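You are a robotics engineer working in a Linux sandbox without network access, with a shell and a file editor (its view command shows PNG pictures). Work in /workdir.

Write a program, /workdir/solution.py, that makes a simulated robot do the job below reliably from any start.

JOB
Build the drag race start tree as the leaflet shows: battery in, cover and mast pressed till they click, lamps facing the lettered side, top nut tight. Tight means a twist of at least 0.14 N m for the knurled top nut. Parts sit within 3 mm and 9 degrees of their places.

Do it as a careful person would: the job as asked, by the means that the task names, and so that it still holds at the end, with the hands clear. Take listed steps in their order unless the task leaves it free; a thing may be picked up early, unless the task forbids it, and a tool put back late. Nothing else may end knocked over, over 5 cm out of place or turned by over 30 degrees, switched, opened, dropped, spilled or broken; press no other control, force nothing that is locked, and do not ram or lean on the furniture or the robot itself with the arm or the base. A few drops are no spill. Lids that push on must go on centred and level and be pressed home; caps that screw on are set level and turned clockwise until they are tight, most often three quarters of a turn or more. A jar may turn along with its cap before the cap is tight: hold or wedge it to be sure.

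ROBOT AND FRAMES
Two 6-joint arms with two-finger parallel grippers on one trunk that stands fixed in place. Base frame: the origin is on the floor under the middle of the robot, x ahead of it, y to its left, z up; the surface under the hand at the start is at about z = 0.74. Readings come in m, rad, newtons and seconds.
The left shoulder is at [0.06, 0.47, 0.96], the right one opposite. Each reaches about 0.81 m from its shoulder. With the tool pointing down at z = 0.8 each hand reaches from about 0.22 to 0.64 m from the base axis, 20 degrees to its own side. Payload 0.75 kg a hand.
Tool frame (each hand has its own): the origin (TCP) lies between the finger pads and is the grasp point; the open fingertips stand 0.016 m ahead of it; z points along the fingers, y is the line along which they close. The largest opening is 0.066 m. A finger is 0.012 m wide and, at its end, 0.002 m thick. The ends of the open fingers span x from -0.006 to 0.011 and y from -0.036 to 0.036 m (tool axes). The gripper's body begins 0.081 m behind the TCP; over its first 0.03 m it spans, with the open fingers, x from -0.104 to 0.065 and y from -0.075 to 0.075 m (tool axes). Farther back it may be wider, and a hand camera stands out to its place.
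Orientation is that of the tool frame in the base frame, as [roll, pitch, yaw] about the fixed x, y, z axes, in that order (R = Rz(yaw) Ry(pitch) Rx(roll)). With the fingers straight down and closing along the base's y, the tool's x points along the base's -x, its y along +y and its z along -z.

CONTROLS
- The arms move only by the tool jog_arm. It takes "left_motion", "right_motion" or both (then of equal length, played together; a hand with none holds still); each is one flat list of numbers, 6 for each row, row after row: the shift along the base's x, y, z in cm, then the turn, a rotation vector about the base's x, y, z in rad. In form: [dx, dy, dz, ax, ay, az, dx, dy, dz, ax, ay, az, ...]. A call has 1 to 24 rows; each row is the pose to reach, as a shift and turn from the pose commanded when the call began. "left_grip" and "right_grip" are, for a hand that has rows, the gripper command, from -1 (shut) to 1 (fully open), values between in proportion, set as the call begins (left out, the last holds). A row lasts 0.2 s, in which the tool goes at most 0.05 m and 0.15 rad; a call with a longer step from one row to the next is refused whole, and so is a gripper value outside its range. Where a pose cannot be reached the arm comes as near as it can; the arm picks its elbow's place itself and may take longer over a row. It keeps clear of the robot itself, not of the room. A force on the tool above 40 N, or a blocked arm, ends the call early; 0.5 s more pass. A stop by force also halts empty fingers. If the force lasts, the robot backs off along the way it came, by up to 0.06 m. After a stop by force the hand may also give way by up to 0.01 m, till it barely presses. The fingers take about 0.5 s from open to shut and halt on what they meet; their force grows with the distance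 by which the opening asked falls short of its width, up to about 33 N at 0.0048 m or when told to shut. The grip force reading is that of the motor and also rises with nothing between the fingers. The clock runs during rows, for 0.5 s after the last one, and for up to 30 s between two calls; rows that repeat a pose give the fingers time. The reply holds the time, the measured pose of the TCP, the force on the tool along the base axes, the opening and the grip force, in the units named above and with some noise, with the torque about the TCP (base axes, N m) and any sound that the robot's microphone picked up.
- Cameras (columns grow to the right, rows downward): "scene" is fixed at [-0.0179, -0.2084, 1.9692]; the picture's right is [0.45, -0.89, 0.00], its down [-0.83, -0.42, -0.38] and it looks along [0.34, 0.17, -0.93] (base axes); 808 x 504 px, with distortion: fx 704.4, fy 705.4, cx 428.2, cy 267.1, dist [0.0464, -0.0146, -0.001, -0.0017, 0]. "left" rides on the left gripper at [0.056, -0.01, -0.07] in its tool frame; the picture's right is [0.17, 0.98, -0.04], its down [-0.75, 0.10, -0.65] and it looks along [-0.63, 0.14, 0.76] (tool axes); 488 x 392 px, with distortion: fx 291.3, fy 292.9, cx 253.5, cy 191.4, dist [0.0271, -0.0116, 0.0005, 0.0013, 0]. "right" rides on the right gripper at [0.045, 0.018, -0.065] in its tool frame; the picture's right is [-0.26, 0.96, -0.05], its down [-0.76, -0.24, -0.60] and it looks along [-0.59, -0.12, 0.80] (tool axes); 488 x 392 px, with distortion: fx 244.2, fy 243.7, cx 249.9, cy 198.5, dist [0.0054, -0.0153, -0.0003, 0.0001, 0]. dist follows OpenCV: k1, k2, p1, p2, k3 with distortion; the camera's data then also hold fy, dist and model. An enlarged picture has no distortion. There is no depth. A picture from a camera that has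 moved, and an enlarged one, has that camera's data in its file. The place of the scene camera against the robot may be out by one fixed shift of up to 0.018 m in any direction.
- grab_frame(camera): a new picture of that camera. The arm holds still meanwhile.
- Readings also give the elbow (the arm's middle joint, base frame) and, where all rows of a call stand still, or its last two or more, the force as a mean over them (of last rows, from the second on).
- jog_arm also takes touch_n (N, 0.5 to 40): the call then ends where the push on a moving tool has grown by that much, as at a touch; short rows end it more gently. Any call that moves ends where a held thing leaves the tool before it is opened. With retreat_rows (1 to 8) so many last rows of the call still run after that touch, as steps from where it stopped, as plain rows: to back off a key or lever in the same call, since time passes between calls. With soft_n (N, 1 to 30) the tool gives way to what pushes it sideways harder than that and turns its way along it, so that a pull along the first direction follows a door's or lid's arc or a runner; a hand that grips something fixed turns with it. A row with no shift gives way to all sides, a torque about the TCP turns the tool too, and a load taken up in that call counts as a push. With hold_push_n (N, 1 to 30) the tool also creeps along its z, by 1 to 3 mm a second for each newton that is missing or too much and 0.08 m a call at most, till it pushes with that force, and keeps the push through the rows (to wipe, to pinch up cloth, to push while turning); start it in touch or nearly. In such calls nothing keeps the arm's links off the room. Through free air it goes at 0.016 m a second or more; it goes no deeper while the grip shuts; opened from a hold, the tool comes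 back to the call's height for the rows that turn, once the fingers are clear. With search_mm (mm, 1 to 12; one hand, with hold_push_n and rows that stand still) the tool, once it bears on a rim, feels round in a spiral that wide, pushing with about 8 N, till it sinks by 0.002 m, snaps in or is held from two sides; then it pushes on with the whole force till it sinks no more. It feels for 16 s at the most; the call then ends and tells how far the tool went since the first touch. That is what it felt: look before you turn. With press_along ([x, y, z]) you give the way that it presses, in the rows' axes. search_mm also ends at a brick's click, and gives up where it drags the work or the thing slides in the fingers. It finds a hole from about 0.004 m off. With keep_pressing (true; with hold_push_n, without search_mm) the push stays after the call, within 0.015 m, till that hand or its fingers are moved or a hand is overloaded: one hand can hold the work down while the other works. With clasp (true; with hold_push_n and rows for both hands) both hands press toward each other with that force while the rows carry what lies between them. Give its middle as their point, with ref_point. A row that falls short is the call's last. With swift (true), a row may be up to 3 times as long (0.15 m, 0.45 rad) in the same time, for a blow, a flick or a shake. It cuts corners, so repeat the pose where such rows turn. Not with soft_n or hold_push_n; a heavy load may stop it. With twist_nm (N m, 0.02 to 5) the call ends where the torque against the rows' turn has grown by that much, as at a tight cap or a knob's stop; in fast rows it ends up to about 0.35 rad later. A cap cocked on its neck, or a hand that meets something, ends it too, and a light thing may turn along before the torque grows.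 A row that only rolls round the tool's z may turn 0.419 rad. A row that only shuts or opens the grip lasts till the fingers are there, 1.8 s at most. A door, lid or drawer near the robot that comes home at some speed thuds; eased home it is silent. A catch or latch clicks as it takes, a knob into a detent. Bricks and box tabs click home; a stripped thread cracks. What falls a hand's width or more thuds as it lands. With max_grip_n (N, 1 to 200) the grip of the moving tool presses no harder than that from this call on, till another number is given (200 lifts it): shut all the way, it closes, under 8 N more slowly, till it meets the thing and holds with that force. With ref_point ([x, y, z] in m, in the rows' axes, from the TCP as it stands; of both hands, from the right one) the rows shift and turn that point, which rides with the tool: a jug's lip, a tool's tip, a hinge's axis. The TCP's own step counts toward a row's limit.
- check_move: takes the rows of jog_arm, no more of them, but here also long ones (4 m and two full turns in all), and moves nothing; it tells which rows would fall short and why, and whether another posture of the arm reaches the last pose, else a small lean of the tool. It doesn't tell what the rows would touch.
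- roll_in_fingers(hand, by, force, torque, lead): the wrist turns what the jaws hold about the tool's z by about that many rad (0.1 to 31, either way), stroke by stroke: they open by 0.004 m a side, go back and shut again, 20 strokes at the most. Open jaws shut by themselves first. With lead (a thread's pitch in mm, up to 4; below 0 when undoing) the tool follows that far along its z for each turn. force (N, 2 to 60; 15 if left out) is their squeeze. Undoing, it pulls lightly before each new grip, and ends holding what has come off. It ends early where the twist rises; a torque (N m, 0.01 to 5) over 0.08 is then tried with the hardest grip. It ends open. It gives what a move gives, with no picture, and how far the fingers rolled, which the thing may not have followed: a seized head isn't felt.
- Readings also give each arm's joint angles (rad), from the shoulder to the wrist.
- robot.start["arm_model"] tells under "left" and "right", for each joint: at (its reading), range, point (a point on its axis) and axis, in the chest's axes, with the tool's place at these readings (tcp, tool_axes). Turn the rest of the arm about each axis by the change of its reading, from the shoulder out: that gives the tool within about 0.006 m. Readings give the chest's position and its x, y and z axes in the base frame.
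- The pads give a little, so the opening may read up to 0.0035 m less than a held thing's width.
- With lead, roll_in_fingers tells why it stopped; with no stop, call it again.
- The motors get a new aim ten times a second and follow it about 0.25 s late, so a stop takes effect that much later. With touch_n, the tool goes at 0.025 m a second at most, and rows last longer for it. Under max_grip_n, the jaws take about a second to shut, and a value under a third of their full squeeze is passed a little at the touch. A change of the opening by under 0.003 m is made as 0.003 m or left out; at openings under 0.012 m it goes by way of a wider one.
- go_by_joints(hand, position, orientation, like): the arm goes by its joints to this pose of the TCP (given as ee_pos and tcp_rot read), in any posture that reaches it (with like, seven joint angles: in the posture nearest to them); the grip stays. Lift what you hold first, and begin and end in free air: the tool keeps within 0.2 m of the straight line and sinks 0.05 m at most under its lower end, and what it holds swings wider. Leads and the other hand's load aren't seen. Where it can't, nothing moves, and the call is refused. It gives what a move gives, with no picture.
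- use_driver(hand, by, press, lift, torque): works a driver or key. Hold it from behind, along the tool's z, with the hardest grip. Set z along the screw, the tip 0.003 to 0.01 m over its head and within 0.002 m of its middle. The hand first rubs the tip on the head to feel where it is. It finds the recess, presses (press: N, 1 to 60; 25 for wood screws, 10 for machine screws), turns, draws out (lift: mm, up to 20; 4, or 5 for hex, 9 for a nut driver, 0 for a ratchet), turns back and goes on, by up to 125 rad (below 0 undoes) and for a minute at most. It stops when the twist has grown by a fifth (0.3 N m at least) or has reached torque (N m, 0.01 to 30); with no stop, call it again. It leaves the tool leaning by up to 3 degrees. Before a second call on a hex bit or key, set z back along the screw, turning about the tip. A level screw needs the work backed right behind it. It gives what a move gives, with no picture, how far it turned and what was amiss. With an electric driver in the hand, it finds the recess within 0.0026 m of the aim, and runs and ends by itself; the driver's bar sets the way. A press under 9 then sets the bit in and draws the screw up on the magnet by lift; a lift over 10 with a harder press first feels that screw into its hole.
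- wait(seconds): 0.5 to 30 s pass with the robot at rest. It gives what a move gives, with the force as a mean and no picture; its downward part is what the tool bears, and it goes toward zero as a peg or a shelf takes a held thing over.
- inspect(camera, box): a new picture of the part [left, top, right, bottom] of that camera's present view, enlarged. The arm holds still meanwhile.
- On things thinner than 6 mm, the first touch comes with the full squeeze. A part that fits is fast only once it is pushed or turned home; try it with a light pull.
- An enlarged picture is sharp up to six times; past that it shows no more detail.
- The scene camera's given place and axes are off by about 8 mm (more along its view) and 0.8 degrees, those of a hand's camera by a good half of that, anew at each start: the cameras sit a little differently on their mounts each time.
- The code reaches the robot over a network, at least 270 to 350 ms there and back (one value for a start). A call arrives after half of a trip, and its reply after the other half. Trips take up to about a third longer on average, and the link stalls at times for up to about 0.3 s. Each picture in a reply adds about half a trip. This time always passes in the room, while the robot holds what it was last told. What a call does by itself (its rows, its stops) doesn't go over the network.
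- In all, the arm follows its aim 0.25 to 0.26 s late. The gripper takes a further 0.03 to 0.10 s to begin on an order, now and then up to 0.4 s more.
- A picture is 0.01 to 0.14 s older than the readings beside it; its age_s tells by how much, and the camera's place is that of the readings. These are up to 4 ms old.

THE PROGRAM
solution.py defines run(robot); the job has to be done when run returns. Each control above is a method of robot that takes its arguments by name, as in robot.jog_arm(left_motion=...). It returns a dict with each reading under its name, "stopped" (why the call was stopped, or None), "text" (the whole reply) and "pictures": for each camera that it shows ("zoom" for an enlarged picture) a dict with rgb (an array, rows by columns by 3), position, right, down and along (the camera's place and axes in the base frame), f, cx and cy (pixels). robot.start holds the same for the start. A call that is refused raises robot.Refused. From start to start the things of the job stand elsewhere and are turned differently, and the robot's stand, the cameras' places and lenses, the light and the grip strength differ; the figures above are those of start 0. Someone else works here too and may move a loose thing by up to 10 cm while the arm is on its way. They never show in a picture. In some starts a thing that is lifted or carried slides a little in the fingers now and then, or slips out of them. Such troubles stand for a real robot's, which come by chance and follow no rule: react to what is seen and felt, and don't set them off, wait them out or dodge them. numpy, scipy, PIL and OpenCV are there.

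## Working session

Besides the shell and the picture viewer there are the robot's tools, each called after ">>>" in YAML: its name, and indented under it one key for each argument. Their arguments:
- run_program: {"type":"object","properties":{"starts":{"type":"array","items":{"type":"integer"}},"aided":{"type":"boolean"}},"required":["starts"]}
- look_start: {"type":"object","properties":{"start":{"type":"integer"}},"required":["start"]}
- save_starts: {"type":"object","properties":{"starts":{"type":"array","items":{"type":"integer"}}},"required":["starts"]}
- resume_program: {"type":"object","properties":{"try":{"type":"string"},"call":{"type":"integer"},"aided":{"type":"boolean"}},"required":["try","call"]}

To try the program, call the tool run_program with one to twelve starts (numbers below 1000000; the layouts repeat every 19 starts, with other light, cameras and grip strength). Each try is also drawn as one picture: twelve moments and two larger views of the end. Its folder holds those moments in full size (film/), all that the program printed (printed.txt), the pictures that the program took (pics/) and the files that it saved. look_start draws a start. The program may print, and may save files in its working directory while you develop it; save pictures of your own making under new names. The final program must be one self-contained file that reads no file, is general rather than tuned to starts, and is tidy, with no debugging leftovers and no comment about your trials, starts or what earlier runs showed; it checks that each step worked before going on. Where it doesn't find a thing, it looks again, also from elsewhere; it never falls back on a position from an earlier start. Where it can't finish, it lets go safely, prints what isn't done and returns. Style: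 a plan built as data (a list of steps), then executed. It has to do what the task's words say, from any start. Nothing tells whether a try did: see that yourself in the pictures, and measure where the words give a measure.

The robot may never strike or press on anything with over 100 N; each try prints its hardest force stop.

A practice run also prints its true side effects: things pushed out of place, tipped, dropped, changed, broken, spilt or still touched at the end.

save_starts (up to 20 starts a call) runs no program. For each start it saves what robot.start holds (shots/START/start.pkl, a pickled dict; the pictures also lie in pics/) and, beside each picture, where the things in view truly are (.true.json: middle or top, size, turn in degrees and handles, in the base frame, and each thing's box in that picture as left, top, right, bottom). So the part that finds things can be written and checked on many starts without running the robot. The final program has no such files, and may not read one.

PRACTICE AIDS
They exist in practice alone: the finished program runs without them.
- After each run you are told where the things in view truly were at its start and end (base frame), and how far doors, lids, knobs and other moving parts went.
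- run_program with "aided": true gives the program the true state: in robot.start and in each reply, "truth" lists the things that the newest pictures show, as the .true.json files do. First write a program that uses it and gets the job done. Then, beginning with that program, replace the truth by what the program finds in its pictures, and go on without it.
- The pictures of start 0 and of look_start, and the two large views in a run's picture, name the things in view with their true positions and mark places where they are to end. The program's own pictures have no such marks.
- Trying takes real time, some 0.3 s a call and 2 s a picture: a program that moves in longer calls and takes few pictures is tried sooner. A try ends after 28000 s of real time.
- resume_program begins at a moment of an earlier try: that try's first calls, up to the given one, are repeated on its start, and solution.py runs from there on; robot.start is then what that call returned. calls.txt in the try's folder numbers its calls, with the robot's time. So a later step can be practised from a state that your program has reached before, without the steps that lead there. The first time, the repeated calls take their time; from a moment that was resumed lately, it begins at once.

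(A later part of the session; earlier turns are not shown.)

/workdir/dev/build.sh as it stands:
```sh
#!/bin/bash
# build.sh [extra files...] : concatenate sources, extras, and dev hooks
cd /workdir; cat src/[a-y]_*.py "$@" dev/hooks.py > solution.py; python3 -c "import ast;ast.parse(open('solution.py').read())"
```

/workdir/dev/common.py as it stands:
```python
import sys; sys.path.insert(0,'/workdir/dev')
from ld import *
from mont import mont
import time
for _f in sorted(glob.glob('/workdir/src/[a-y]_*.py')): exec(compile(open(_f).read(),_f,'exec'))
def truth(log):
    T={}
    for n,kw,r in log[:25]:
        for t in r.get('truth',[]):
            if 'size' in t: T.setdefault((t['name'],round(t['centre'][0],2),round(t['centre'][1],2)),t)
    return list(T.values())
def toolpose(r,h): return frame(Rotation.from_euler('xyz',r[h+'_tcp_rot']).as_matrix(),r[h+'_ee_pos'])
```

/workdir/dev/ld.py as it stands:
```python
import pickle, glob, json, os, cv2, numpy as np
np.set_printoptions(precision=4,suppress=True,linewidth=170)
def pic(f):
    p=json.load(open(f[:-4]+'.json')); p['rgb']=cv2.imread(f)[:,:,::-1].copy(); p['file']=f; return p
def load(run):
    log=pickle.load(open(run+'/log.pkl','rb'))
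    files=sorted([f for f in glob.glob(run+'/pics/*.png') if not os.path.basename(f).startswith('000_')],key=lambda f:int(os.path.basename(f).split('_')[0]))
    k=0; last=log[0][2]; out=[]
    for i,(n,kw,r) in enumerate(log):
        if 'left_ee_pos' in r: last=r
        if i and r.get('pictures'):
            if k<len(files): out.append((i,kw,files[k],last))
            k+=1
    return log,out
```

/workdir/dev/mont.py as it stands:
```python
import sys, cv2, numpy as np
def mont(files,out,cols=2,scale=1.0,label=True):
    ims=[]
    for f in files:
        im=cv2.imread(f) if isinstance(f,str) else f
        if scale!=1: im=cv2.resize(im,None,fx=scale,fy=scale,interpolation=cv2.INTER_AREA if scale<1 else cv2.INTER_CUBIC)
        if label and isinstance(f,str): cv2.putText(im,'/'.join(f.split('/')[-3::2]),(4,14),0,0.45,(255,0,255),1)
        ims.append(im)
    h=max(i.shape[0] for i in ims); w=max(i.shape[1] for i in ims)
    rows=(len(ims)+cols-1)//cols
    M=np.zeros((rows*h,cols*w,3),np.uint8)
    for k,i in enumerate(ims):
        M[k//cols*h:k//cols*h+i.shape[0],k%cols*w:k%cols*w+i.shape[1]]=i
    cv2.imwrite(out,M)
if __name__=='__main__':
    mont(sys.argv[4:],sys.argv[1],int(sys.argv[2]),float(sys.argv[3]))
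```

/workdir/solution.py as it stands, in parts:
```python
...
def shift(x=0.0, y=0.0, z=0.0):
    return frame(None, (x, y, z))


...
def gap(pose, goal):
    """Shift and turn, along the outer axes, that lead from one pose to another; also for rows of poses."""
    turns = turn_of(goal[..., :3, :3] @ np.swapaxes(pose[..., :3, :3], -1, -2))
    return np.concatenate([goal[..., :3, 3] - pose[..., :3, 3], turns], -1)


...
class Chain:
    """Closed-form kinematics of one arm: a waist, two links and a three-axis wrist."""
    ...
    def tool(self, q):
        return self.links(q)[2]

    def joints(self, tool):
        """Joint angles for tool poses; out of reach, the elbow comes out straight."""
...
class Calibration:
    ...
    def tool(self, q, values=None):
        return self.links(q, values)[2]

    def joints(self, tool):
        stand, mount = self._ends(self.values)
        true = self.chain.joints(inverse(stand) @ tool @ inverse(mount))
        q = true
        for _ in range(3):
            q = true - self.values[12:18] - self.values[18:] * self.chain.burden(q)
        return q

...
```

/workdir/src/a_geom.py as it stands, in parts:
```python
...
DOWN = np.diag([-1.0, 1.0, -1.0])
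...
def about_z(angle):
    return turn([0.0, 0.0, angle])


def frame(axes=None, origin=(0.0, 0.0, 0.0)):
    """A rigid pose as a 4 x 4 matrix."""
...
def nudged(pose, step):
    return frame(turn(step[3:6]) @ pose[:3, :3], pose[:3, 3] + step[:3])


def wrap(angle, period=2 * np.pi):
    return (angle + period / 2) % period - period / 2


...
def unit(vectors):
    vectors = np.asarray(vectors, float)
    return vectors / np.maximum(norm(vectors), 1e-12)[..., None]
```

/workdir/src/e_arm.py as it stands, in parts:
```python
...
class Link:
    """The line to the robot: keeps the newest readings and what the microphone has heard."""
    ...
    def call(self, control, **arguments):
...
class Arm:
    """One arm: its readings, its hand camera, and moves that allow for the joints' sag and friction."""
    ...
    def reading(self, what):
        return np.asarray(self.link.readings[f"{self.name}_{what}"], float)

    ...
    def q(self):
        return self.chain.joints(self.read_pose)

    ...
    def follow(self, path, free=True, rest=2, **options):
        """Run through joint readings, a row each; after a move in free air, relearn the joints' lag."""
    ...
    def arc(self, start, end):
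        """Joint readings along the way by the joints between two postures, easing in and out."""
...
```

>>> run_program:
  starts: [1]
  aided: true

```text
start 1: the program ran to its end; ended at 270 s after 207 calls; force stops 0; side effects: none; picture: runs/009_start1/film.png
truly, at the start (base frame, m): start tree base middle [0.464, -0.212, 0.768], turned 68.0 degrees; block battery middle [0.264, -0.178, 0.758], turned 173.0 degrees; red lamp pod middle [0.488, -0.027, 0.759], turned -131.0 degrees; green lamp pod middle [0.364, -0.122, 0.759], turned 171.0 degrees; amber lamp pod middle [0.426, 0.048, 0.759], turned -131.0 degrees; amber lamp pod middle [0.307, 0.054, 0.759], turned -141.0 degrees; amber lamp pod middle [0.3, -0.055, 0.759], turned -66.0 degrees; white lamp pod middle [0.353, -0.307, 0.759], turned -1.0 degrees; battery cover middle [0.348, -0.202, 0.76], turned -29.0 degrees; square mast middle [0.429, -0.354, 0.833], turned -100.0 degrees; knurled top nut middle [0.364, -0.024, 0.759], turned 11.0 degrees; boxed car middle [0.328, -0.501, 0.762], turned -68.0 degrees; start tree leaflet middle [0.636, -0.24, 0.88], turned -99.0 degrees; flat teal box left side middle [0.346, -0.666, 0.749], turned to 0.0 degrees (shut 90.0, open 0.0); flat teal box left back ear middle [0.435, -0.682, 0.749], turned to 0.0 degrees (shut 90.0, open 0.0); flat teal box left lid wing middle [0.521, -0.706, 0.749], turned to 0.0 degrees (shut 90.0, open 0.0)
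truly, at the end (base frame, m): start tree base middle [0.464, -0.212, 0.768], turned 68.0 degrees; block battery middle [0.264, -0.178, 0.758], turned 173.0 degrees; red lamp pod middle [0.488, -0.027, 0.759], turned -131.0 degrees; green lamp pod middle [0.364, -0.122, 0.759], turned 171.0 degrees; amber lamp pod middle [0.426, 0.048, 0.759], turned -131.0 degrees; amber lamp pod middle [0.307, 0.054, 0.759], turned -141.0 degrees; amber lamp pod middle [0.3, -0.055, 0.759], turned -66.0 degrees; white lamp pod middle [0.353, -0.307, 0.759], turned -1.0 degrees; battery cover middle [0.348, -0.202, 0.76], turned -29.0 degrees; square mast middle [0.429, -0.354, 0.833], turned -100.0 degrees; knurled top nut middle [0.364, -0.024, 0.759], turned 11.0 degrees; start tree leaflet middle [0.636, -0.24, 0.88], turned -99.0 degrees; model workshop leaflet middle [0.824, -0.396, 0.88], turned 80.0 degrees
truly, parts that move: flat teal box left side turns from 90 (shut) to 0 (open) degrees: 0 at the start, 0 to 0 on the way, 0 at the end; flat teal box left back ear turns from 90 (shut) to 0 (open) degrees: 0 at the start, 0 to 0 on the way, 0 at the end; flat teal box left lid wing turns from 90 (shut) to 0 (open) degrees: 0 at the start, 0 to 0 on the way, 0 at the end
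[207] END real 158 s cpu 1 s pics 0
```

```bash
cd /workdir && python3 - <<'E'
import pickle,numpy as np
D=pickle.load(open('runs/009_start1/dbg.pkl','rb'))['id']
for k,v in D.items():
    print(k)
    for j in range(6):
        if np.abs(v[:,1,j]).max()>0: print('  ',j+1,'*' if np.abs(v[:,0,j]).max()>0 else ' ',' '.join('%d'%round(x) for x in v[:,1,j]-v[:,0,j]))
E
```

```text
zero
tiny6
   2   0 0 0 2 2 2 2 2 2 2 4 4
   5   0 0 0 -2 -2 -2 -2 -2 -2 -2 -3 -3
j6
   4   -5 -3 -2 -2 0 -3 -2 -2 -2 -2 0 0
   5   -4 -6 -4 0 -2 -6 -6 0 -4 -7 -6 0
   6 * -8 -9 -5 -7 -10 -7 -9 -10 -6 -5 -9 -13
j6hold
   3   0 -2 -2 -2 -2 -2 -2 -2 -2 -2 -2 -2
   4   0 0 2 0 0 2 0 2 0 2 -2 2
   5   -6 0 -2 -4 0 -2 -2 -6 0 -4 -6 -6
   6 * 7 4 -1 10 6 1 5 0 6 1 7 2
j5
   2   0 0 0 0 0 0 0 0 0 0 0 0 0 0 0 0 0 0 0 0 0 0 0 0 1 1 1 1
   3   0 0 0 0 0 0 0 0 0 0 0 0 0 0 0 0 0 0 0 0 0 0 0 0 -4 -4 -4 -4
   4   0 0 0 0 0 0 0 0 0 0 0 0 0 0 0 0 0 0 0 0 -4 0 0 0 -2 -2 -2 -2
   5 * -3 -6 4 3 1 0 -2 -5 -7 4 4 3 -1 -3 -2 0 2 4 7 9 5 7 8 10 9 8 9 11
   6   0 0 0 0 0 0 0 0 0 0 0 0 0 0 0 0 0 0 0 0 3 3 3 3 3 7 7 7
j1
   1 * -1 -3 -4 -6 -3 -5 -3 -5 -1 -3 -4 -6 -3 -3 -1 0 2 3 5 6 8 9 7 8 10 8 10 9
   4   0 0 2 2 2 2 2 2 -2 0 0 0 0 0 0 0 0 0 0 0 0 0 0 0 0 2 2 2
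   5   0 0 -5 -5 -5 -5 -5 -5 -7 -5 -5 -5 -5 -5 -5 -5 -7 -7 -7 -7 -7 -5 -4 -4 -4 -7 -7 -7
   6   0 0 0 0 0 0 0 0 0 0 2 2 2 2 2 2 2 0 0 -2 -2 -4 -4 -4 -4 -4 -4 -4
j2
   2 * -3 -4 -3 -6 -8 -5 -7 -5 -4 -4 -5 -1 -4 0 5 8 11 14 17 20 23 24 25 23 23 26 18 19
   3   0 0 0 0 0 0 0 0 0 0 0 0 0 0 0 0 0 0 0 0 0 0 0 -1 -1 -1 -1 -1
   4   -4 -4 -4 -4 -4 -4 -4 -4 -4 -4 -4 -4 -4 -4 -2 -2 -2 -4 -4 0 0 -2 -2 -2 -4 -4 -4 -4
   5   0 -2 0 -4 -4 -7 -7 -7 -5 -5 -5 -2 -5 -2 -2 -2 2 2 2 0 0 0 3 2 2 3 -4 -2
   6   2 2 2 2 2 2 2 2 2 2 2 2 2 2 2 2 2 6 6 6 6 6 6 6 6 6 6 6
j5hold
   2   0 -1 -1 -1 -1 -1 -1 -1 -1 -1 -1 -1 -1 -1 -1 -1 -1 -1 -1 -1 -1 -1 -1 -1 -1 -1 -1 -1
   3   0 0 0 0 0 0 0 0 0 0 0 0 0 0 0 0 0 0 0 0 0 0 0 0 -2 -2 -2 -2
   4   0 0 0 2 2 2 2 2 2 2 4 4 4 4 4 4 4 4 2 2 2 2 2 2 2 0 0 0
   5 * 0 -1 -3 4 2 1 -1 -2 -4 -5 4 3 1 0 1 3 4 6 0 2 3 5 6 8 11 4 5 7
   6   0 0 0 0 0 0 0 0 0 0 -2 -2 -2 -2 -2 -2 -2 -2 -2 0 0 0 0 0 0 0 0 0
j5rows
   2   0 0 0 -2 -2 -2 -2 -2 -2 -4 -4 -4 -4 -4 -4 -4 -4 -4 -4 -4
   3   0 0 0 3 3 3 5 5 5 5 5 3 3 3 3 3 3 3 3 3
   4   0 2 2 4 -1 0 0 2 -1 2 2 2 0 4 2 0 0 2 2 0
   5 * -6 -7 -13 -12 -7 -8 -14 -10 -10 -13 -7 1 0 -1 -4 -7 1 -7 -1 -3
   6   0 0 0 -4 0 0 0 0 0 0 0 0 3 0 0 0 0 0 0 0
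j5touch
   4   0 0 0 0 2 2 2 2 2 2 4 4 4 4 4 4 4 4 4 4 2 2 2 2 0 2 2 2
   5 * -2 -3 -5 -6 0 -1 -3 -4 -6 -9 0 -1 -3 -4 -3 -1 0 2 3 5 -1 -1 0 2 -2 -2 -1 1
   6   0 0 0 0 -2 -2 -2 -2 -2 -2 -2 -2 -2 -2 -2 -2 -2 -2 -2 -2 1 1 1 1 1 0 0 0
```

```bash
cd /workdir && cat > dev/t15.py <<'E'
exec(open('dev/common.py').read())
np.set_printoptions(precision=1,formatter={'float':lambda x:'%5.1f'%x})
log=pickle.load(open('runs/007_start10/log.pkl','rb')); I=pickle.load(open('runs/007_start10/ident.pkl','rb')); s=log[0][2]
ch=Chain(s['arm_model']['right'],shift(*s['chest position']))
JJ=lambda r:np.array(r['right_joint angles'])[[0,1,3,4,5,6]]
off=np.mean([ch.joints(toolpose(r,'right'))-JJ(r) for n,k,r in log],0); print(off*1e3, len(I), len(I[0]), I[0][:3])
print(open('solution.py').read()[:0])
for i,(n,kw,r) in enumerate(log[5:60]): print(n,len(kw.get('right_motion',[]))//6,end='; ')
print()
Q={tuple(np.round(ch.joints(toolpose(r,'right')),7)):JJ(r)+off for n,k,r in log}
G={}
for e in I:
    v=[x for x in e if isinstance(x,np.ndarray)]; key=tuple(x for x in e if not isinstance(x,np.ndarray))
    G.setdefault(key,[]).append([(Q[tuple(np.round(a,7))]-v[0]) for a in v[1:]]+[gap(ch.tool(v[0]),ch.tool(Q[tuple(np.round(v[-1],7))]))])
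for k,v in G.items():
    v=np.array(v)*1e3; print(k,'mean',v[:,-2].mean(0),'std',v[:,-2].std(0),'xyz',np.diff(v[:,-1,:3],axis=0).std(0)/1.41)
print(s['arm_model']['right']['at'],np.array([JJ(r) for n,k,r in log[10:16]])/(2*np.pi/4096))
E
python3 dev/t15.py
```

```text
[ -0.1 195.9 -195.1  -0.0  -1.4   0.7] 84 7 (0.002, '{}', 0)

jog_arm 16; jog_arm 1; jog_arm 1; wait 0; jog_arm 1; jog_arm 1; wait 0; jog_arm 1; jog_arm 1; wait 0; jog_arm 1; jog_arm 1; wait 0; jog_arm 1; jog_arm 1; wait 0; jog_arm 1; jog_arm 1; wait 0; jog_arm 1; jog_arm 1; wait 0; jog_arm 1; jog_arm 1; wait 0; jog_arm 1; jog_arm 1; wait 0; jog_arm 1; jog_arm 1; wait 0; jog_arm 1; jog_arm 1; wait 0; jog_arm 1; jog_arm 1; wait 0; jog_arm 1; jog_arm 2; jog_arm 1; jog_arm 1; wait 0; jog_arm 1; jog_arm 1; wait 0; jog_arm 1; jog_arm 1; wait 0; jog_arm 1; jog_arm 1; wait 0; jog_arm 1; jog_arm 1; wait 0; jog_arm 1; 
(0.002, '{}', 0) mean [ -4.5   3.8  20.5  -0.0  -3.5  -5.3] std [  1.0   2.0   2.8   0.0   3.2   1.2] xyz [  0.3   0.3   0.5]
(0.005, '{}', 0) mean [ -3.7   3.7  18.9  -1.2  -2.3  -2.1] std [  1.0   2.2   2.8   1.0   3.5   0.8] xyz [  0.2   0.4   0.5]
(0.01, '{}', 0) mean [ -3.9   3.9  19.3  -1.5  -2.3  -4.3] std [  1.3   2.1   2.4   1.0   3.2   2.6] xyz [  0.4   0.6   0.5]
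(0.02, '{}', 0) mean [ -3.1   4.5  19.3  -0.9  -2.6  -3.8] std [  0.9   1.9   1.8   1.0   1.7   1.8] xyz [  0.6   0.3   0.4]
(0.04, '{}', 0) mean [ -1.5   4.9  20.1  -1.0  -2.8  -4.7] std [  2.0   2.2   2.9   1.0   2.6   3.0] xyz [  0.2   0.5   0.4]
(0.02, '{}', 4) mean [ -1.8   5.1  18.9  -0.7  -2.2  -4.3] std [  1.6   1.5   2.3   0.9   2.5   2.3] xyz [  0.4   0.5   0.4]
(0.02, "{'touch_n': 30}", 0) mean [ -2.4   4.7  18.8  -0.0  -1.6  -4.2] std [  0.7   2.3   2.9   0.0   2.5   1.0] xyz [  0.4   0.3   0.4]
[0.88471, 0.17, 0.0, 1.32593, -0.00105, 1.66888, 0.87895] [[194.3 105.6 1114.1   0.0 848.8  -2.0]
 [194.3 105.6 1114.1   0.0 848.8  -2.0]
 [194.3 105.6 1114.1   0.0 848.8  -2.0]
 [195.6 105.6 1114.1   0.0 848.8  -1.3]
 [195.6 105.6 1114.1   0.0 848.8  -1.3]
 [195.6 105.6 1114.1   0.0 848.8  -1.3]]
```

```bash
cd /workdir && cat >> dev/t15.py <<'E'
print('-----')
np.set_printoptions(precision=1,formatter={'float':lambda x:'%4.0f'%x})
for k,v in G.items():
    v=np.array(v)*1e3
    if k[0] in (0.005,0.02):
        print(k)
        for j in (0,1,2,3,4,5): print('  ',j+1,v[:,0,j],v[:,2,j])
E
python3 dev/t15.py | sed -n '/-----/,$p'
```

```text
-----
(0.005, '{}', 0)
   1 [  -5   -6   -4   -4   -4   -4   -3   -3   -3   -4   -2   -4] [  -5   -5   -4   -4   -2   -4   -3   -3   -3   -4   -2   -4]
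   2 [   2   -0    7    4    3    1    6    5    3    2    6    4] [   2   -0    7    4    3    1    6    5    5    2    7    4]
   3 [  21   23   16   19   21   24   15   20   18   21   15   16] [  21   23   16   17   19   24   15   20   18   21   15   16]
   4 [  -0   -0   -0   -0   -0   -2   -2   -2   -2   -2   -2   -2] [  -0   -0   -0   -0   -0   -2   -2   -2   -2   -2   -2   -2]
   5 [  -6   -5    2   -0   -5   -8    4   -1   -2   -5    2   -0] [  -6   -5    2   -0   -3   -8    4   -1   -2   -5    2   -0]
   6 [  -2   -2   -2   -2   -1   -1   -3   -2   -2   -2   -2   -3] [  -2   -2   -2   -2   -1   -1   -3   -2   -0   -2   -2   -3]
(0.02, '{}', 0)
   1 [  -2   -3   -2   -3   -2   -5   -2   -3   -4   -3   -3   -4] [  -2   -3   -2   -3   -2   -5   -2   -3   -4   -3   -3   -4]
   2 [   4    1    2    5    4    2    3    4    6    6    6    2] [   6    1    2    5    4    5    3    4    6    6    8    6]
   3 [  19   23   22   18   21   26   21   20   18   19   19   25] [  17   23   22   17   19   21   21   18   18   19   19   19]
   4 [  -2   -2   -2   -2   -2   -0   -0   -0   -0   -0   -0   -0] [  -2   -2   -2   -2   -2   -0   -0   -0   -0   -0   -0   -0]
   5 [  -2   -4   -3   -2   -1  -11   -5   -2   -3   -2   -3   -7] [  -2   -4   -1   -0   -1   -6   -3   -2   -3   -0   -1   -3]
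   6 [  -3   -4   -7   -7   -1   -6   -3   -5   -1   -2   -4   -7] [  -3   -4   -5   -7   -0   -4   -3   -5   -1   -2   -4   -5]
(0.02, '{}', 4)
   1 [  -2   -1    1   -1   -4   -1   -0   -1   -5   -3   -2   -2] [  -2   -1    1   -1   -4   -1   -0   -1   -5   -3   -2   -2]
   2 [   4    5    4    7    3    4    4    7    5    6    8    6] [   4    5    4    7    3    4    4    7    5    6    8    6]
   3 [  21   21   20   17   22   21   19   16   18   20   14   19] [  21   21   20   17   22   21   19   16   18   20   14   19]
   4 [  -2   -2   -2   -2   -0   -0   -0   -0   -0   -0   -0   -0] [  -2   -2   -2   -2   -0   -0   -0   -0   -0   -0   -0   -0]
   5 [  -3   -4   -1   -0   -6   -4   -1    2   -3   -2    3   -2] [  -3   -4   -1   -0   -6   -4   -1    2   -3   -2    3   -2]
   6 [  -5   -6   -3    1   -3   -4   -1   -4   -6   -5   -8   -5] [  -5   -6   -3    1   -3   -4   -1   -4   -6   -5   -8   -5]
(0.02, "{'touch_n': 30}", 0)
   1 [  -2   -3   -4   -3   -2   -1   -2   -4   -2   -3   -2   -2] [  -2   -3   -2   -3   -2   -1   -2   -4   -2   -3   -2   -2]
   2 [   4    1    2    5    6    7    8   -0    1    6    5    7] [   4    5    4    5    6    7    8   -0    1    6    5    7]
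   3 [  17   21   20   20   17   17   16   25   24   19   19   18] [  17   20   20   18   15   16   16   25   24   19   19   18]
   4 [  -0   -0   -0   -0   -0   -0   -0   -0   -0   -0   -0   -0] [  -0   -0   -0   -0   -0   -0   -0   -0   -0   -0   -0   -0]
   5 [  -2   -2   -1   -2   -0    1    1   -7   -4   -4    1   -0] [  -2   -2   -1   -2    2    1    2   -7   -4   -2    1   -0]
   6 [  -5   -4   -7   -6   -3   -4   -3   -5   -4   -5   -3   -3] [  -3   -4   -5   -6   -3   -4   -3   -5   -4   -4   -3   -3]
```

```bash
cd /workdir && cat > dev/t16.py <<'E'
exec(open('dev/common.py').read())
np.set_printoptions(precision=1,formatter={'float':lambda x:'%5.2f'%x})
log=pickle.load(open('runs/007_start10/log.pkl','rb')); I=pickle.load(open('runs/007_start10/ident.pkl','rb')); s=log[0][2]
ch=Chain(s['arm_model']['right'],shift(*s['chest position']))
JJ=lambda r:np.array(r['right_joint angles'])[[0,1,3,4,5,6]]
off=np.mean([ch.joints(toolpose(r,'right'))-JJ(r) for n,k,r in log],0)
Q={tuple(np.round(ch.joints(toolpose(r,'right')),7)):JJ(r)+off for n,k,r in log}
I=[e for e in I if e[0]>=0.005 and e[0]<0.04 and e[3][0]>0.325]
C=ch.tool(np.array([e[3] for e in I])); q=np.array([Q[tuple(np.round(e[5],7))] for e in I])
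X=np.c_[np.ones(len(q)),q[:,0]]
def score(name,R,p):
    T=C.copy(); T[:,:3,:3]=R; T[:,:3,3]=p; d=q-ch.joints(T); d=d-X@np.linalg.lstsq(X,d,rcond=None)[0]; print(f'{name:22s}',d.std(0)*1e3)
R=Rotation.from_matrix(C[:,:3,:3]); p=C[:,:3,3]
score('none',R.as_matrix(),p)
for nm,pp in (('',p),('+mm',p.round(3))):
    score('euler2'+nm,Rotation.from_euler('xyz',R.as_euler('xyz').round(2)).as_matrix(),pp)
    score('rotvec2'+nm,Rotation.from_rotvec(R.as_rotvec().round(2)).as_matrix(),pp)
    score('quat2'+nm,Rotation.from_quat(R.as_quat().round(2)).as_matrix(),pp)
    score('mat2'+nm,Rotation.from_matrix(R.as_matrix().round(2)).as_matrix(),pp)
    D=Rotation.from_matrix(DOWN); score('relvec2'+nm,(Rotation.from_rotvec((R*D.inv()).as_rotvec().round(2))*D).as_matrix(),pp)
T0=ch.tool(np.array([0.3,0.35,1.5,0,1.3,0.])); g=gap(T0,C)
score('rows2',Rotation.from_rotvec(g[:,3:].round(2)).as_matrix()@T0[:3,:3],p)
score('rows2+mm',Rotation.from_rotvec(g[:,3:].round(2)).as_matrix()@T0[:3,:3],T0[:3,3]+g[:,:3].round(3))
E
python3 dev/t16.py
```

```text
none                   [ 1.34  1.89  2.45  0.67  2.79  2.05]
euler2                 [ 1.88  2.53  3.35  2.62  3.90  2.57]
rotvec2                [ 1.80  2.51  3.25  2.01  4.19  3.10]
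quat2                  [ 3.40  4.05  5.41  6.21  7.34  4.31]
mat2                   [ 1.72  2.45  3.16  1.95  3.69  2.84]
relvec2                [ 2.02  2.30  3.19  3.06  3.85  3.18]
euler2+mm              [ 1.90  2.72  3.51  2.62  3.83  2.69]
rotvec2+mm             [ 1.90  2.52  3.41  2.00  4.31  3.35]
quat2+mm               [ 3.33  4.02  5.68  6.22  7.62  4.31]
mat2+mm                [ 1.62  2.76  3.45  1.97  3.60  2.75]
relvec2+mm             [ 2.22  2.85  3.94  3.05  4.04  3.45]
rows2                  [ 1.95  2.52  3.32  3.02  4.04  3.00]
rows2+mm               [ 2.12  2.68  3.50  3.01  4.15  3.18]
```

```bash
cd /workdir && cat >> dev/t16.py <<'E'
print('-----')
E=R.as_euler('xyz'); G=gap(C,ch.tool(q)); Em=Rotation.from_matrix(ch.tool(q)[:,:3,:3]).as_euler('xyz'); D=wrap(Em-E)
o=np.argsort(E[:,1])
for i in o[::1][:70]:
    if i<40: print(wrap(E[i]-[np.pi,0,np.pi])*1e3,D[i]*1e3,G[i,:3]*1e3)
E
python3 dev/t16.py | sed -n '/-----/,$p'
```

```text
-----
[30.68 -124.71 298.08] [ 4.44 -20.89  0.52] [-2.51 -3.60 -7.73]
[30.68 -124.71 298.08] [ 4.68 -21.86  2.48] [-3.13 -2.95 -7.70]
[25.96 -115.54 298.50] [ 5.07 -24.84  0.48] [-3.20 -3.39 -8.54]
[25.96 -115.54 298.50] [ 4.29 -23.98  5.55] [-2.99 -2.77 -7.09]
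[21.62 -106.24 298.85] [ 4.65 -23.89 -1.40] [-3.50 -3.44 -7.65]
[21.62 -106.24 298.85] [ 4.06 -22.99  1.65] [-3.38 -3.37 -7.97]
[17.67 -96.81 299.14] [ 2.82 -19.14  0.83] [-2.48 -3.75 -7.03]
[17.67 -96.81 299.14] [ 3.58 -20.02 -3.22] [-2.67 -3.37 -7.45]
[14.12 -87.28 299.38] [ 2.59 -19.17  1.89] [-3.16 -3.03 -6.58]
[14.12 -87.28 299.38] [ 3.49 -24.09  2.80] [-3.77 -2.39 -7.22]
[10.96 -77.64 299.57] [ 2.59 -20.17  0.93] [-4.00 -2.86 -7.01]
[10.96 -77.64 299.57] [ 2.92 -21.13  0.90] [-4.23 -2.05 -6.84]
[ 8.20 -67.91 299.72] [ 2.12 -20.23  2.99] [-4.11 -2.34 -7.45]
[ 8.20 -67.91 299.72] [ 2.00 -19.23 -1.00] [-3.07 -3.69 -7.89]
[ 8.20 -67.91 299.72] [ 2.82 -26.18  0.93] [-4.05 -3.22 -7.47]
[ 6.97 -63.02 299.78] [ 1.72 -18.25 -0.97] [-3.26 -3.71 -6.76]
[ 5.84 -58.12 299.83] [ 4.10 -21.03 -1.64] [-3.95 -3.04 -6.85]
[ 5.84 -58.12 299.83] [ 2.22 -24.23  1.00] [-4.14 -2.69 -7.07]
[ 5.84 -58.12 299.83] [ 1.64 -18.26 -0.95] [-3.63 -3.36 -7.35]
[ 4.80 -53.19 299.87] [ 1.41 -19.28 -0.93] [-3.32 -4.06 -7.46]
[ 3.87 -48.25 299.91] [ 3.18 -21.16  4.46] [-3.59 -3.22 -6.69]
[ 3.87 -48.25 299.91] [ 3.90 -23.09 -1.57] [-3.89 -2.46 -7.50]
[ 3.87 -48.25 299.91] [ 3.59 -20.11 -4.54] [-3.84 -4.18 -7.32]
[ 3.04 -43.30 299.93] [ 3.73 -24.13 -2.54] [-4.09 -2.92 -6.78]
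[ 2.30 -38.34 299.96] [ 3.12 -22.19  4.53] [-4.87 -1.87 -7.14]
[ 2.30 -38.34 299.96] [ 2.95 -19.20 -0.46] [-3.31 -3.43 -6.02]
[ 2.30 -38.34 299.96] [ 2.50 -16.23  4.56] [-3.42 -3.47 -6.38]
[ 2.30 -38.34 299.96] [ 3.00 -22.20  3.53] [-4.97 -3.19 -6.89]
[ 1.97 -35.85 299.96] [ 3.15 -23.70  0.53] [-3.85 -2.75 -7.05]
[ 1.67 -33.37 299.97] [ 2.72 -17.22 -1.42] [-3.75 -3.53 -6.66]
[ 1.67 -33.37 299.97] [ 2.84 -23.23  2.56] [-3.77 -3.11 -7.49]
[ 1.39 -30.88 299.98] [ 2.89 -20.73 -2.42] [-3.82 -3.10 -7.13]
[ 1.14 -28.38 299.98] [ 2.79 -23.25 -0.41] [-4.44 -3.29 -7.54]
[ 1.14 -28.38 299.98] [ 0.72 -22.32  1.14] [-4.38 -2.86 -7.55]
[ 1.14 -28.38 299.98] [ 2.38 -17.26  3.61] [-4.14 -3.19 -6.26]
[ 1.14 -28.38 299.98] [ 2.54 -19.26  1.61] [-4.67 -3.37 -6.82]
[ 1.14 -28.38 299.98] [ 2.51 -21.26  5.61] [-4.40 -2.44 -7.84]
[ 0.91 -25.89 299.99] [ 2.67 -24.76  0.60] [-4.21 -3.18 -6.63]
[ 0.70 -23.40 299.99] [ 2.37 -23.28  2.63] [-3.95 -3.48 -7.07]
[ 0.70 -23.40 299.99] [ 2.40 -16.27 -2.35] [-4.13 -3.54 -7.14]
```

```bash
cd /workdir && cat > dev/x7.py <<'E'
def run(robot):
    link=Link(robot); arms=[Arm(link,'left'),Arm(link,'right')]
    a=arms[1]; arms[0].follow(arms[0].arc(arms[0].q,arms[0].chain.joints(frame(about_z(1.4)@DOWN,[0.1,0.75,1.03]))))
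    J=lambda:a.reading('joint angles')[[0,1,3,4,5,6]]+[0,0.1958,-0.195,0,-0.0013,0]
    out=_DBG.setdefault('id',{})
    def series(name,d,n,rows=1,hold=0,**kw):
        p=[0.44,-0.47,1.0]; robot.go_by_joints(hand='right',position=p,orientation=[np.pi,0,np.pi]); aim=frame(DOWN,p); L=[]; d=np.array(d)*1e-3
        pre=np.r_[unit(d[:3])*0.02,0,0,0]; link.call('jog_arm',right_motion=(pre*[100,100,100,1,1,1]).tolist()); aim=nudged(aim,pre)
        for i in range(n):
            link.call('jog_arm',right_motion=np.ravel([d*[100,100,100,1,1,1]*min(1,(k+1)/rows) for k in range(rows+hold)]).tolist(),**kw); aim=nudged(aim,d)
            L.append(((J()-a.chain.joints(aim))*1e3,gap(aim,a.chain.tool(J()))*1e3))
        out[name]=np.array(L)
    series('A',[2.13,2.27,0,0,0,0],24,1,1)
    series('B',[2.13,2.27,0,0,-3,-3],24,1,1)
    series('C',[2.13,2.27,0,0,-10,-10],24,1,1)
    series('D',[.3,.3,0,0,0,0],24)
    series('E',[0,0,0,0,0,23],24,1,1)
    series('F',[2.13,2.27,0,0,-3,-3],16,4,0)
E
dev/build.sh dev/x7.py
```

```text
(no output)
```

>>> run_program:
  starts: [10]
  aided: true

```text
start 10: the program ran to its end; ended at 197 s after 150 calls; force stops 0; side effects: none; picture: runs/010_start10/film.png
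truly, at the start (base frame, m): start tree base middle [0.5, 0.0, 0.764], turned 6.0 degrees; block battery middle [0.455, 0.189, 0.753], turned -50.0 degrees; red lamp pod middle [0.534, 0.152, 0.755], turned 87.0 degrees; green lamp pod middle [0.568, -0.117, 0.755], turned -51.0 degrees; amber lamp pod middle [0.348, 0.1, 0.755], turned -87.0 degrees; amber lamp pod middle [0.4, -0.172, 0.755], turned 108.0 degrees; amber lamp pod middle [0.373, 0.19, 0.755], turned -166.0 degrees; white lamp pod middle [0.468, -0.111, 0.755], turned 17.0 degrees; battery cover middle [0.375, -0.084, 0.756], turned -90.0 degrees; square mast middle [0.56, -0.207, 0.832], turned -88.0 degrees; knurled top nut middle [0.431, -0.296, 0.755], turned -101.0 degrees
truly, at the end (base frame, m): start tree base middle [0.5, 0.0, 0.764], turned 6.0 degrees; block battery middle [0.455, 0.189, 0.753], turned -50.0 degrees; red lamp pod middle [0.534, 0.152, 0.755], turned 87.0 degrees; green lamp pod middle [0.568, -0.117, 0.755], turned -51.0 degrees; amber lamp pod middle [0.348, 0.1, 0.755], turned -87.0 degrees; amber lamp pod middle [0.4, -0.172, 0.755], turned 108.0 degrees; amber lamp pod middle [0.373, 0.19, 0.755], turned -166.0 degrees; white lamp pod middle [0.468, -0.111, 0.755], turned 17.0 degrees; battery cover middle [0.375, -0.084, 0.756], turned -90.0 degrees; square mast middle [0.56, -0.207, 0.832], turned -88.0 degrees; knurled top nut middle [0.431, -0.296, 0.755], turned -101.0 degrees; boxed car middle [0.469, -0.444, 0.761], turned 39.0 degrees; flat teal box left front ear middle [0.451, -0.534, 0.744], turned to -0.0 degrees (shut 90.0, open 0.0); flat teal box left side middle [0.544, -0.529, 0.744], turned to 0.0 degrees (shut 90.0, open 0.0); flat teal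 box left back ear middle [0.634, -0.526, 0.744], turned to 0.0 degrees (shut 90.0, open 0.0); flat teal box front wall middle [0.457, -0.631, 0.744], turned to -0.0 degrees (shut 90.0, open 0.0)
truly, parts that move: flat teal box left front ear turns from 90 (shut) to 0 (open) degrees: -0 at the start, -0 to -0 on the way, -0 at the end; flat teal box left side turns from 90 (shut) to 0 (open) degrees: 0 at the start, 0 to 0 on the way, 0 at the end; flat teal box front wall turns from 90 (shut) to 0 (open) degrees: -0 at the start, -0 to -0 on the way, -0 at the end; flat teal box wall top turns from 90 (shut) to 0 (open) degrees: -0 at the start, -0 to -0 on the way, -0 at the end; flat teal box left back ear turns from 90 (shut) to 0 (open) degrees: 0 at the start, 0 to 0 on the way, 0 at the end
[150] END real 111 s cpu 1 s pics 0
```

```bash
cd /workdir && python3 - <<'E'
import pickle,numpy as np
D=pickle.load(open('runs/010_start10/dbg.pkl','rb'))['id']
for k,v in D.items():
    print(k,'xyz scatter',(np.diff(v[4:,1,:3],axis=0).std(0)/1.41).round(2))
    for j in (0,1,2,4,5):
        if k!='E' or j==5: print('  ',j+1,' '.join('%d'%round(x) for x in v[:,0,j]))
E
```

```text
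A xyz scatter [0.41 0.38 0.57]
   1 -5 -4 -4 -5 -3 -4 -4 -3 -3 -4 -4 -3 -1 -3 -2 -1 -1 -4 -3 -4 -1 -2 -2 -2
   2 5 4 6 6 5 5 4 6 4 3 2 1 2 3 2 4 5 4 4 3 4 3 5 4
   3 19 20 18 18 21 19 19 19 23 21 22 22 21 21 23 18 23 21 22 25 25 24 23 20
   5 -2 -2 -2 0 -3 -1 -1 -2 -1 -1 -2 -2 -2 -2 -2 -2 -4 -3 -3 -4 -4 -5 -3 -3
   6 -3 -4 -4 -5 -3 -3 -4 -3 -3 -4 -4 -3 -1 -3 -2 -1 -1 -4 -3 -3 -1 -2 -2 -2
B xyz scatter [0.6  0.51 0.28]
   1 -5 -4 -3 -5 -6 -4 -5 -4 -2 -4 -3 -2 -1 -2 -4 -3 0 -3 0 -5 -1 -3 -4 -5
   2 7 8 3 6 8 4 6 7 5 4 7 6 7 8 6 7 4 5 10 6 2 12 6 9
   3 16 14 21 17 14 20 21 18 20 20 17 18 16 15 19 18 22 20 14 20 24 12 20 17
   5 2 6 -1 1 4 -2 -1 2 0 2 7 4 4 7 -3 3 3 2 6 4 3 7 0 5
   6 -6 -9 -4 -10 -7 -8 -8 -7 -1 -7 -10 -2 -3 -8 -6 -9 1 -5 -7 -9 -9 -8 -4 -7
C xyz scatter [0.51 0.28 0.41]
   1 -3 -5 -2 -1 -5 -2 -3 -5 -4 -3 -4 -4 -3 -2 -4 -3 -2 0 -3 -3 -4 -4 -3 -4
   2 4 5 8 9 8 7 7 6 5 6 5 6 6 6 6 4 4 7 5 6 6 7 6 5
   3 19 18 16 13 14 15 14 15 16 18 18 19 18 18 14 16 17 15 16 18 20 19 19 21
   5 1 1 6 3 -2 1 7 5 1 1 6 2 5 3 2 6 2 7 0 5 5 5 3 4
   6 -1 -8 -8 -5 -11 -8 -7 -14 -7 -8 -9 -11 -8 -3 -8 -8 -9 -4 -10 -10 -11 -11 -9 -14
D xyz scatter [0.24 0.33 0.28]
   1 -6 -6 -5 -6 -7 -5 -6 -7 -5 -6 -7 -5 -5 -6 -7 -7 -4 -5 -6 -5 -6 -7 -7 -8
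   2 6 6 5 6 5 6 5 4 6 5 4 5 8 7 6 5 5 4 7 6 7 6 5 7
   3 20 19 20 17 16 17 19 20 18 20 19 18 15 16 18 19 18 19 18 18 17 19 20 16
   5 -2 -2 -1 -1 0 0 0 -1 -1 -1 -2 -1 1 0 0 0 1 1 1 0 0 -1 -1 1
   6 -7 -6 -7 -8 -7 -5 -6 -7 -5 -6 -7 -5 -5 -6 -7 -5 -4 -5 -6 -5 -6 -7 -7 -6
E xyz scatter [0.37 0.18 0.01]
   6 7 9 6 5 3 2 7 4 6 7 7 5 6 3 1 3 2 4 4 4 7 7 11 6
F xyz scatter [0.39 0.32 0.41]
   1 -6 -8 -5 -3 -6 -4 -3 -4 -4 -5 -5 -2 -4 -2 -4 -5
   2 4 6 7 4 4 5 6 7 10 4 7 6 7 8 7 7
   3 21 17 17 17 19 17 21 16 12 20 17 18 17 15 15 18
   5 -2 -1 2 -2 1 3 1 2 8 1 5 3 4 2 5 5
   6 -13 -9 -11 -3 -7 -9 -4 -6 -8 -7 -11 -2 -8 -1 -8 -5
```

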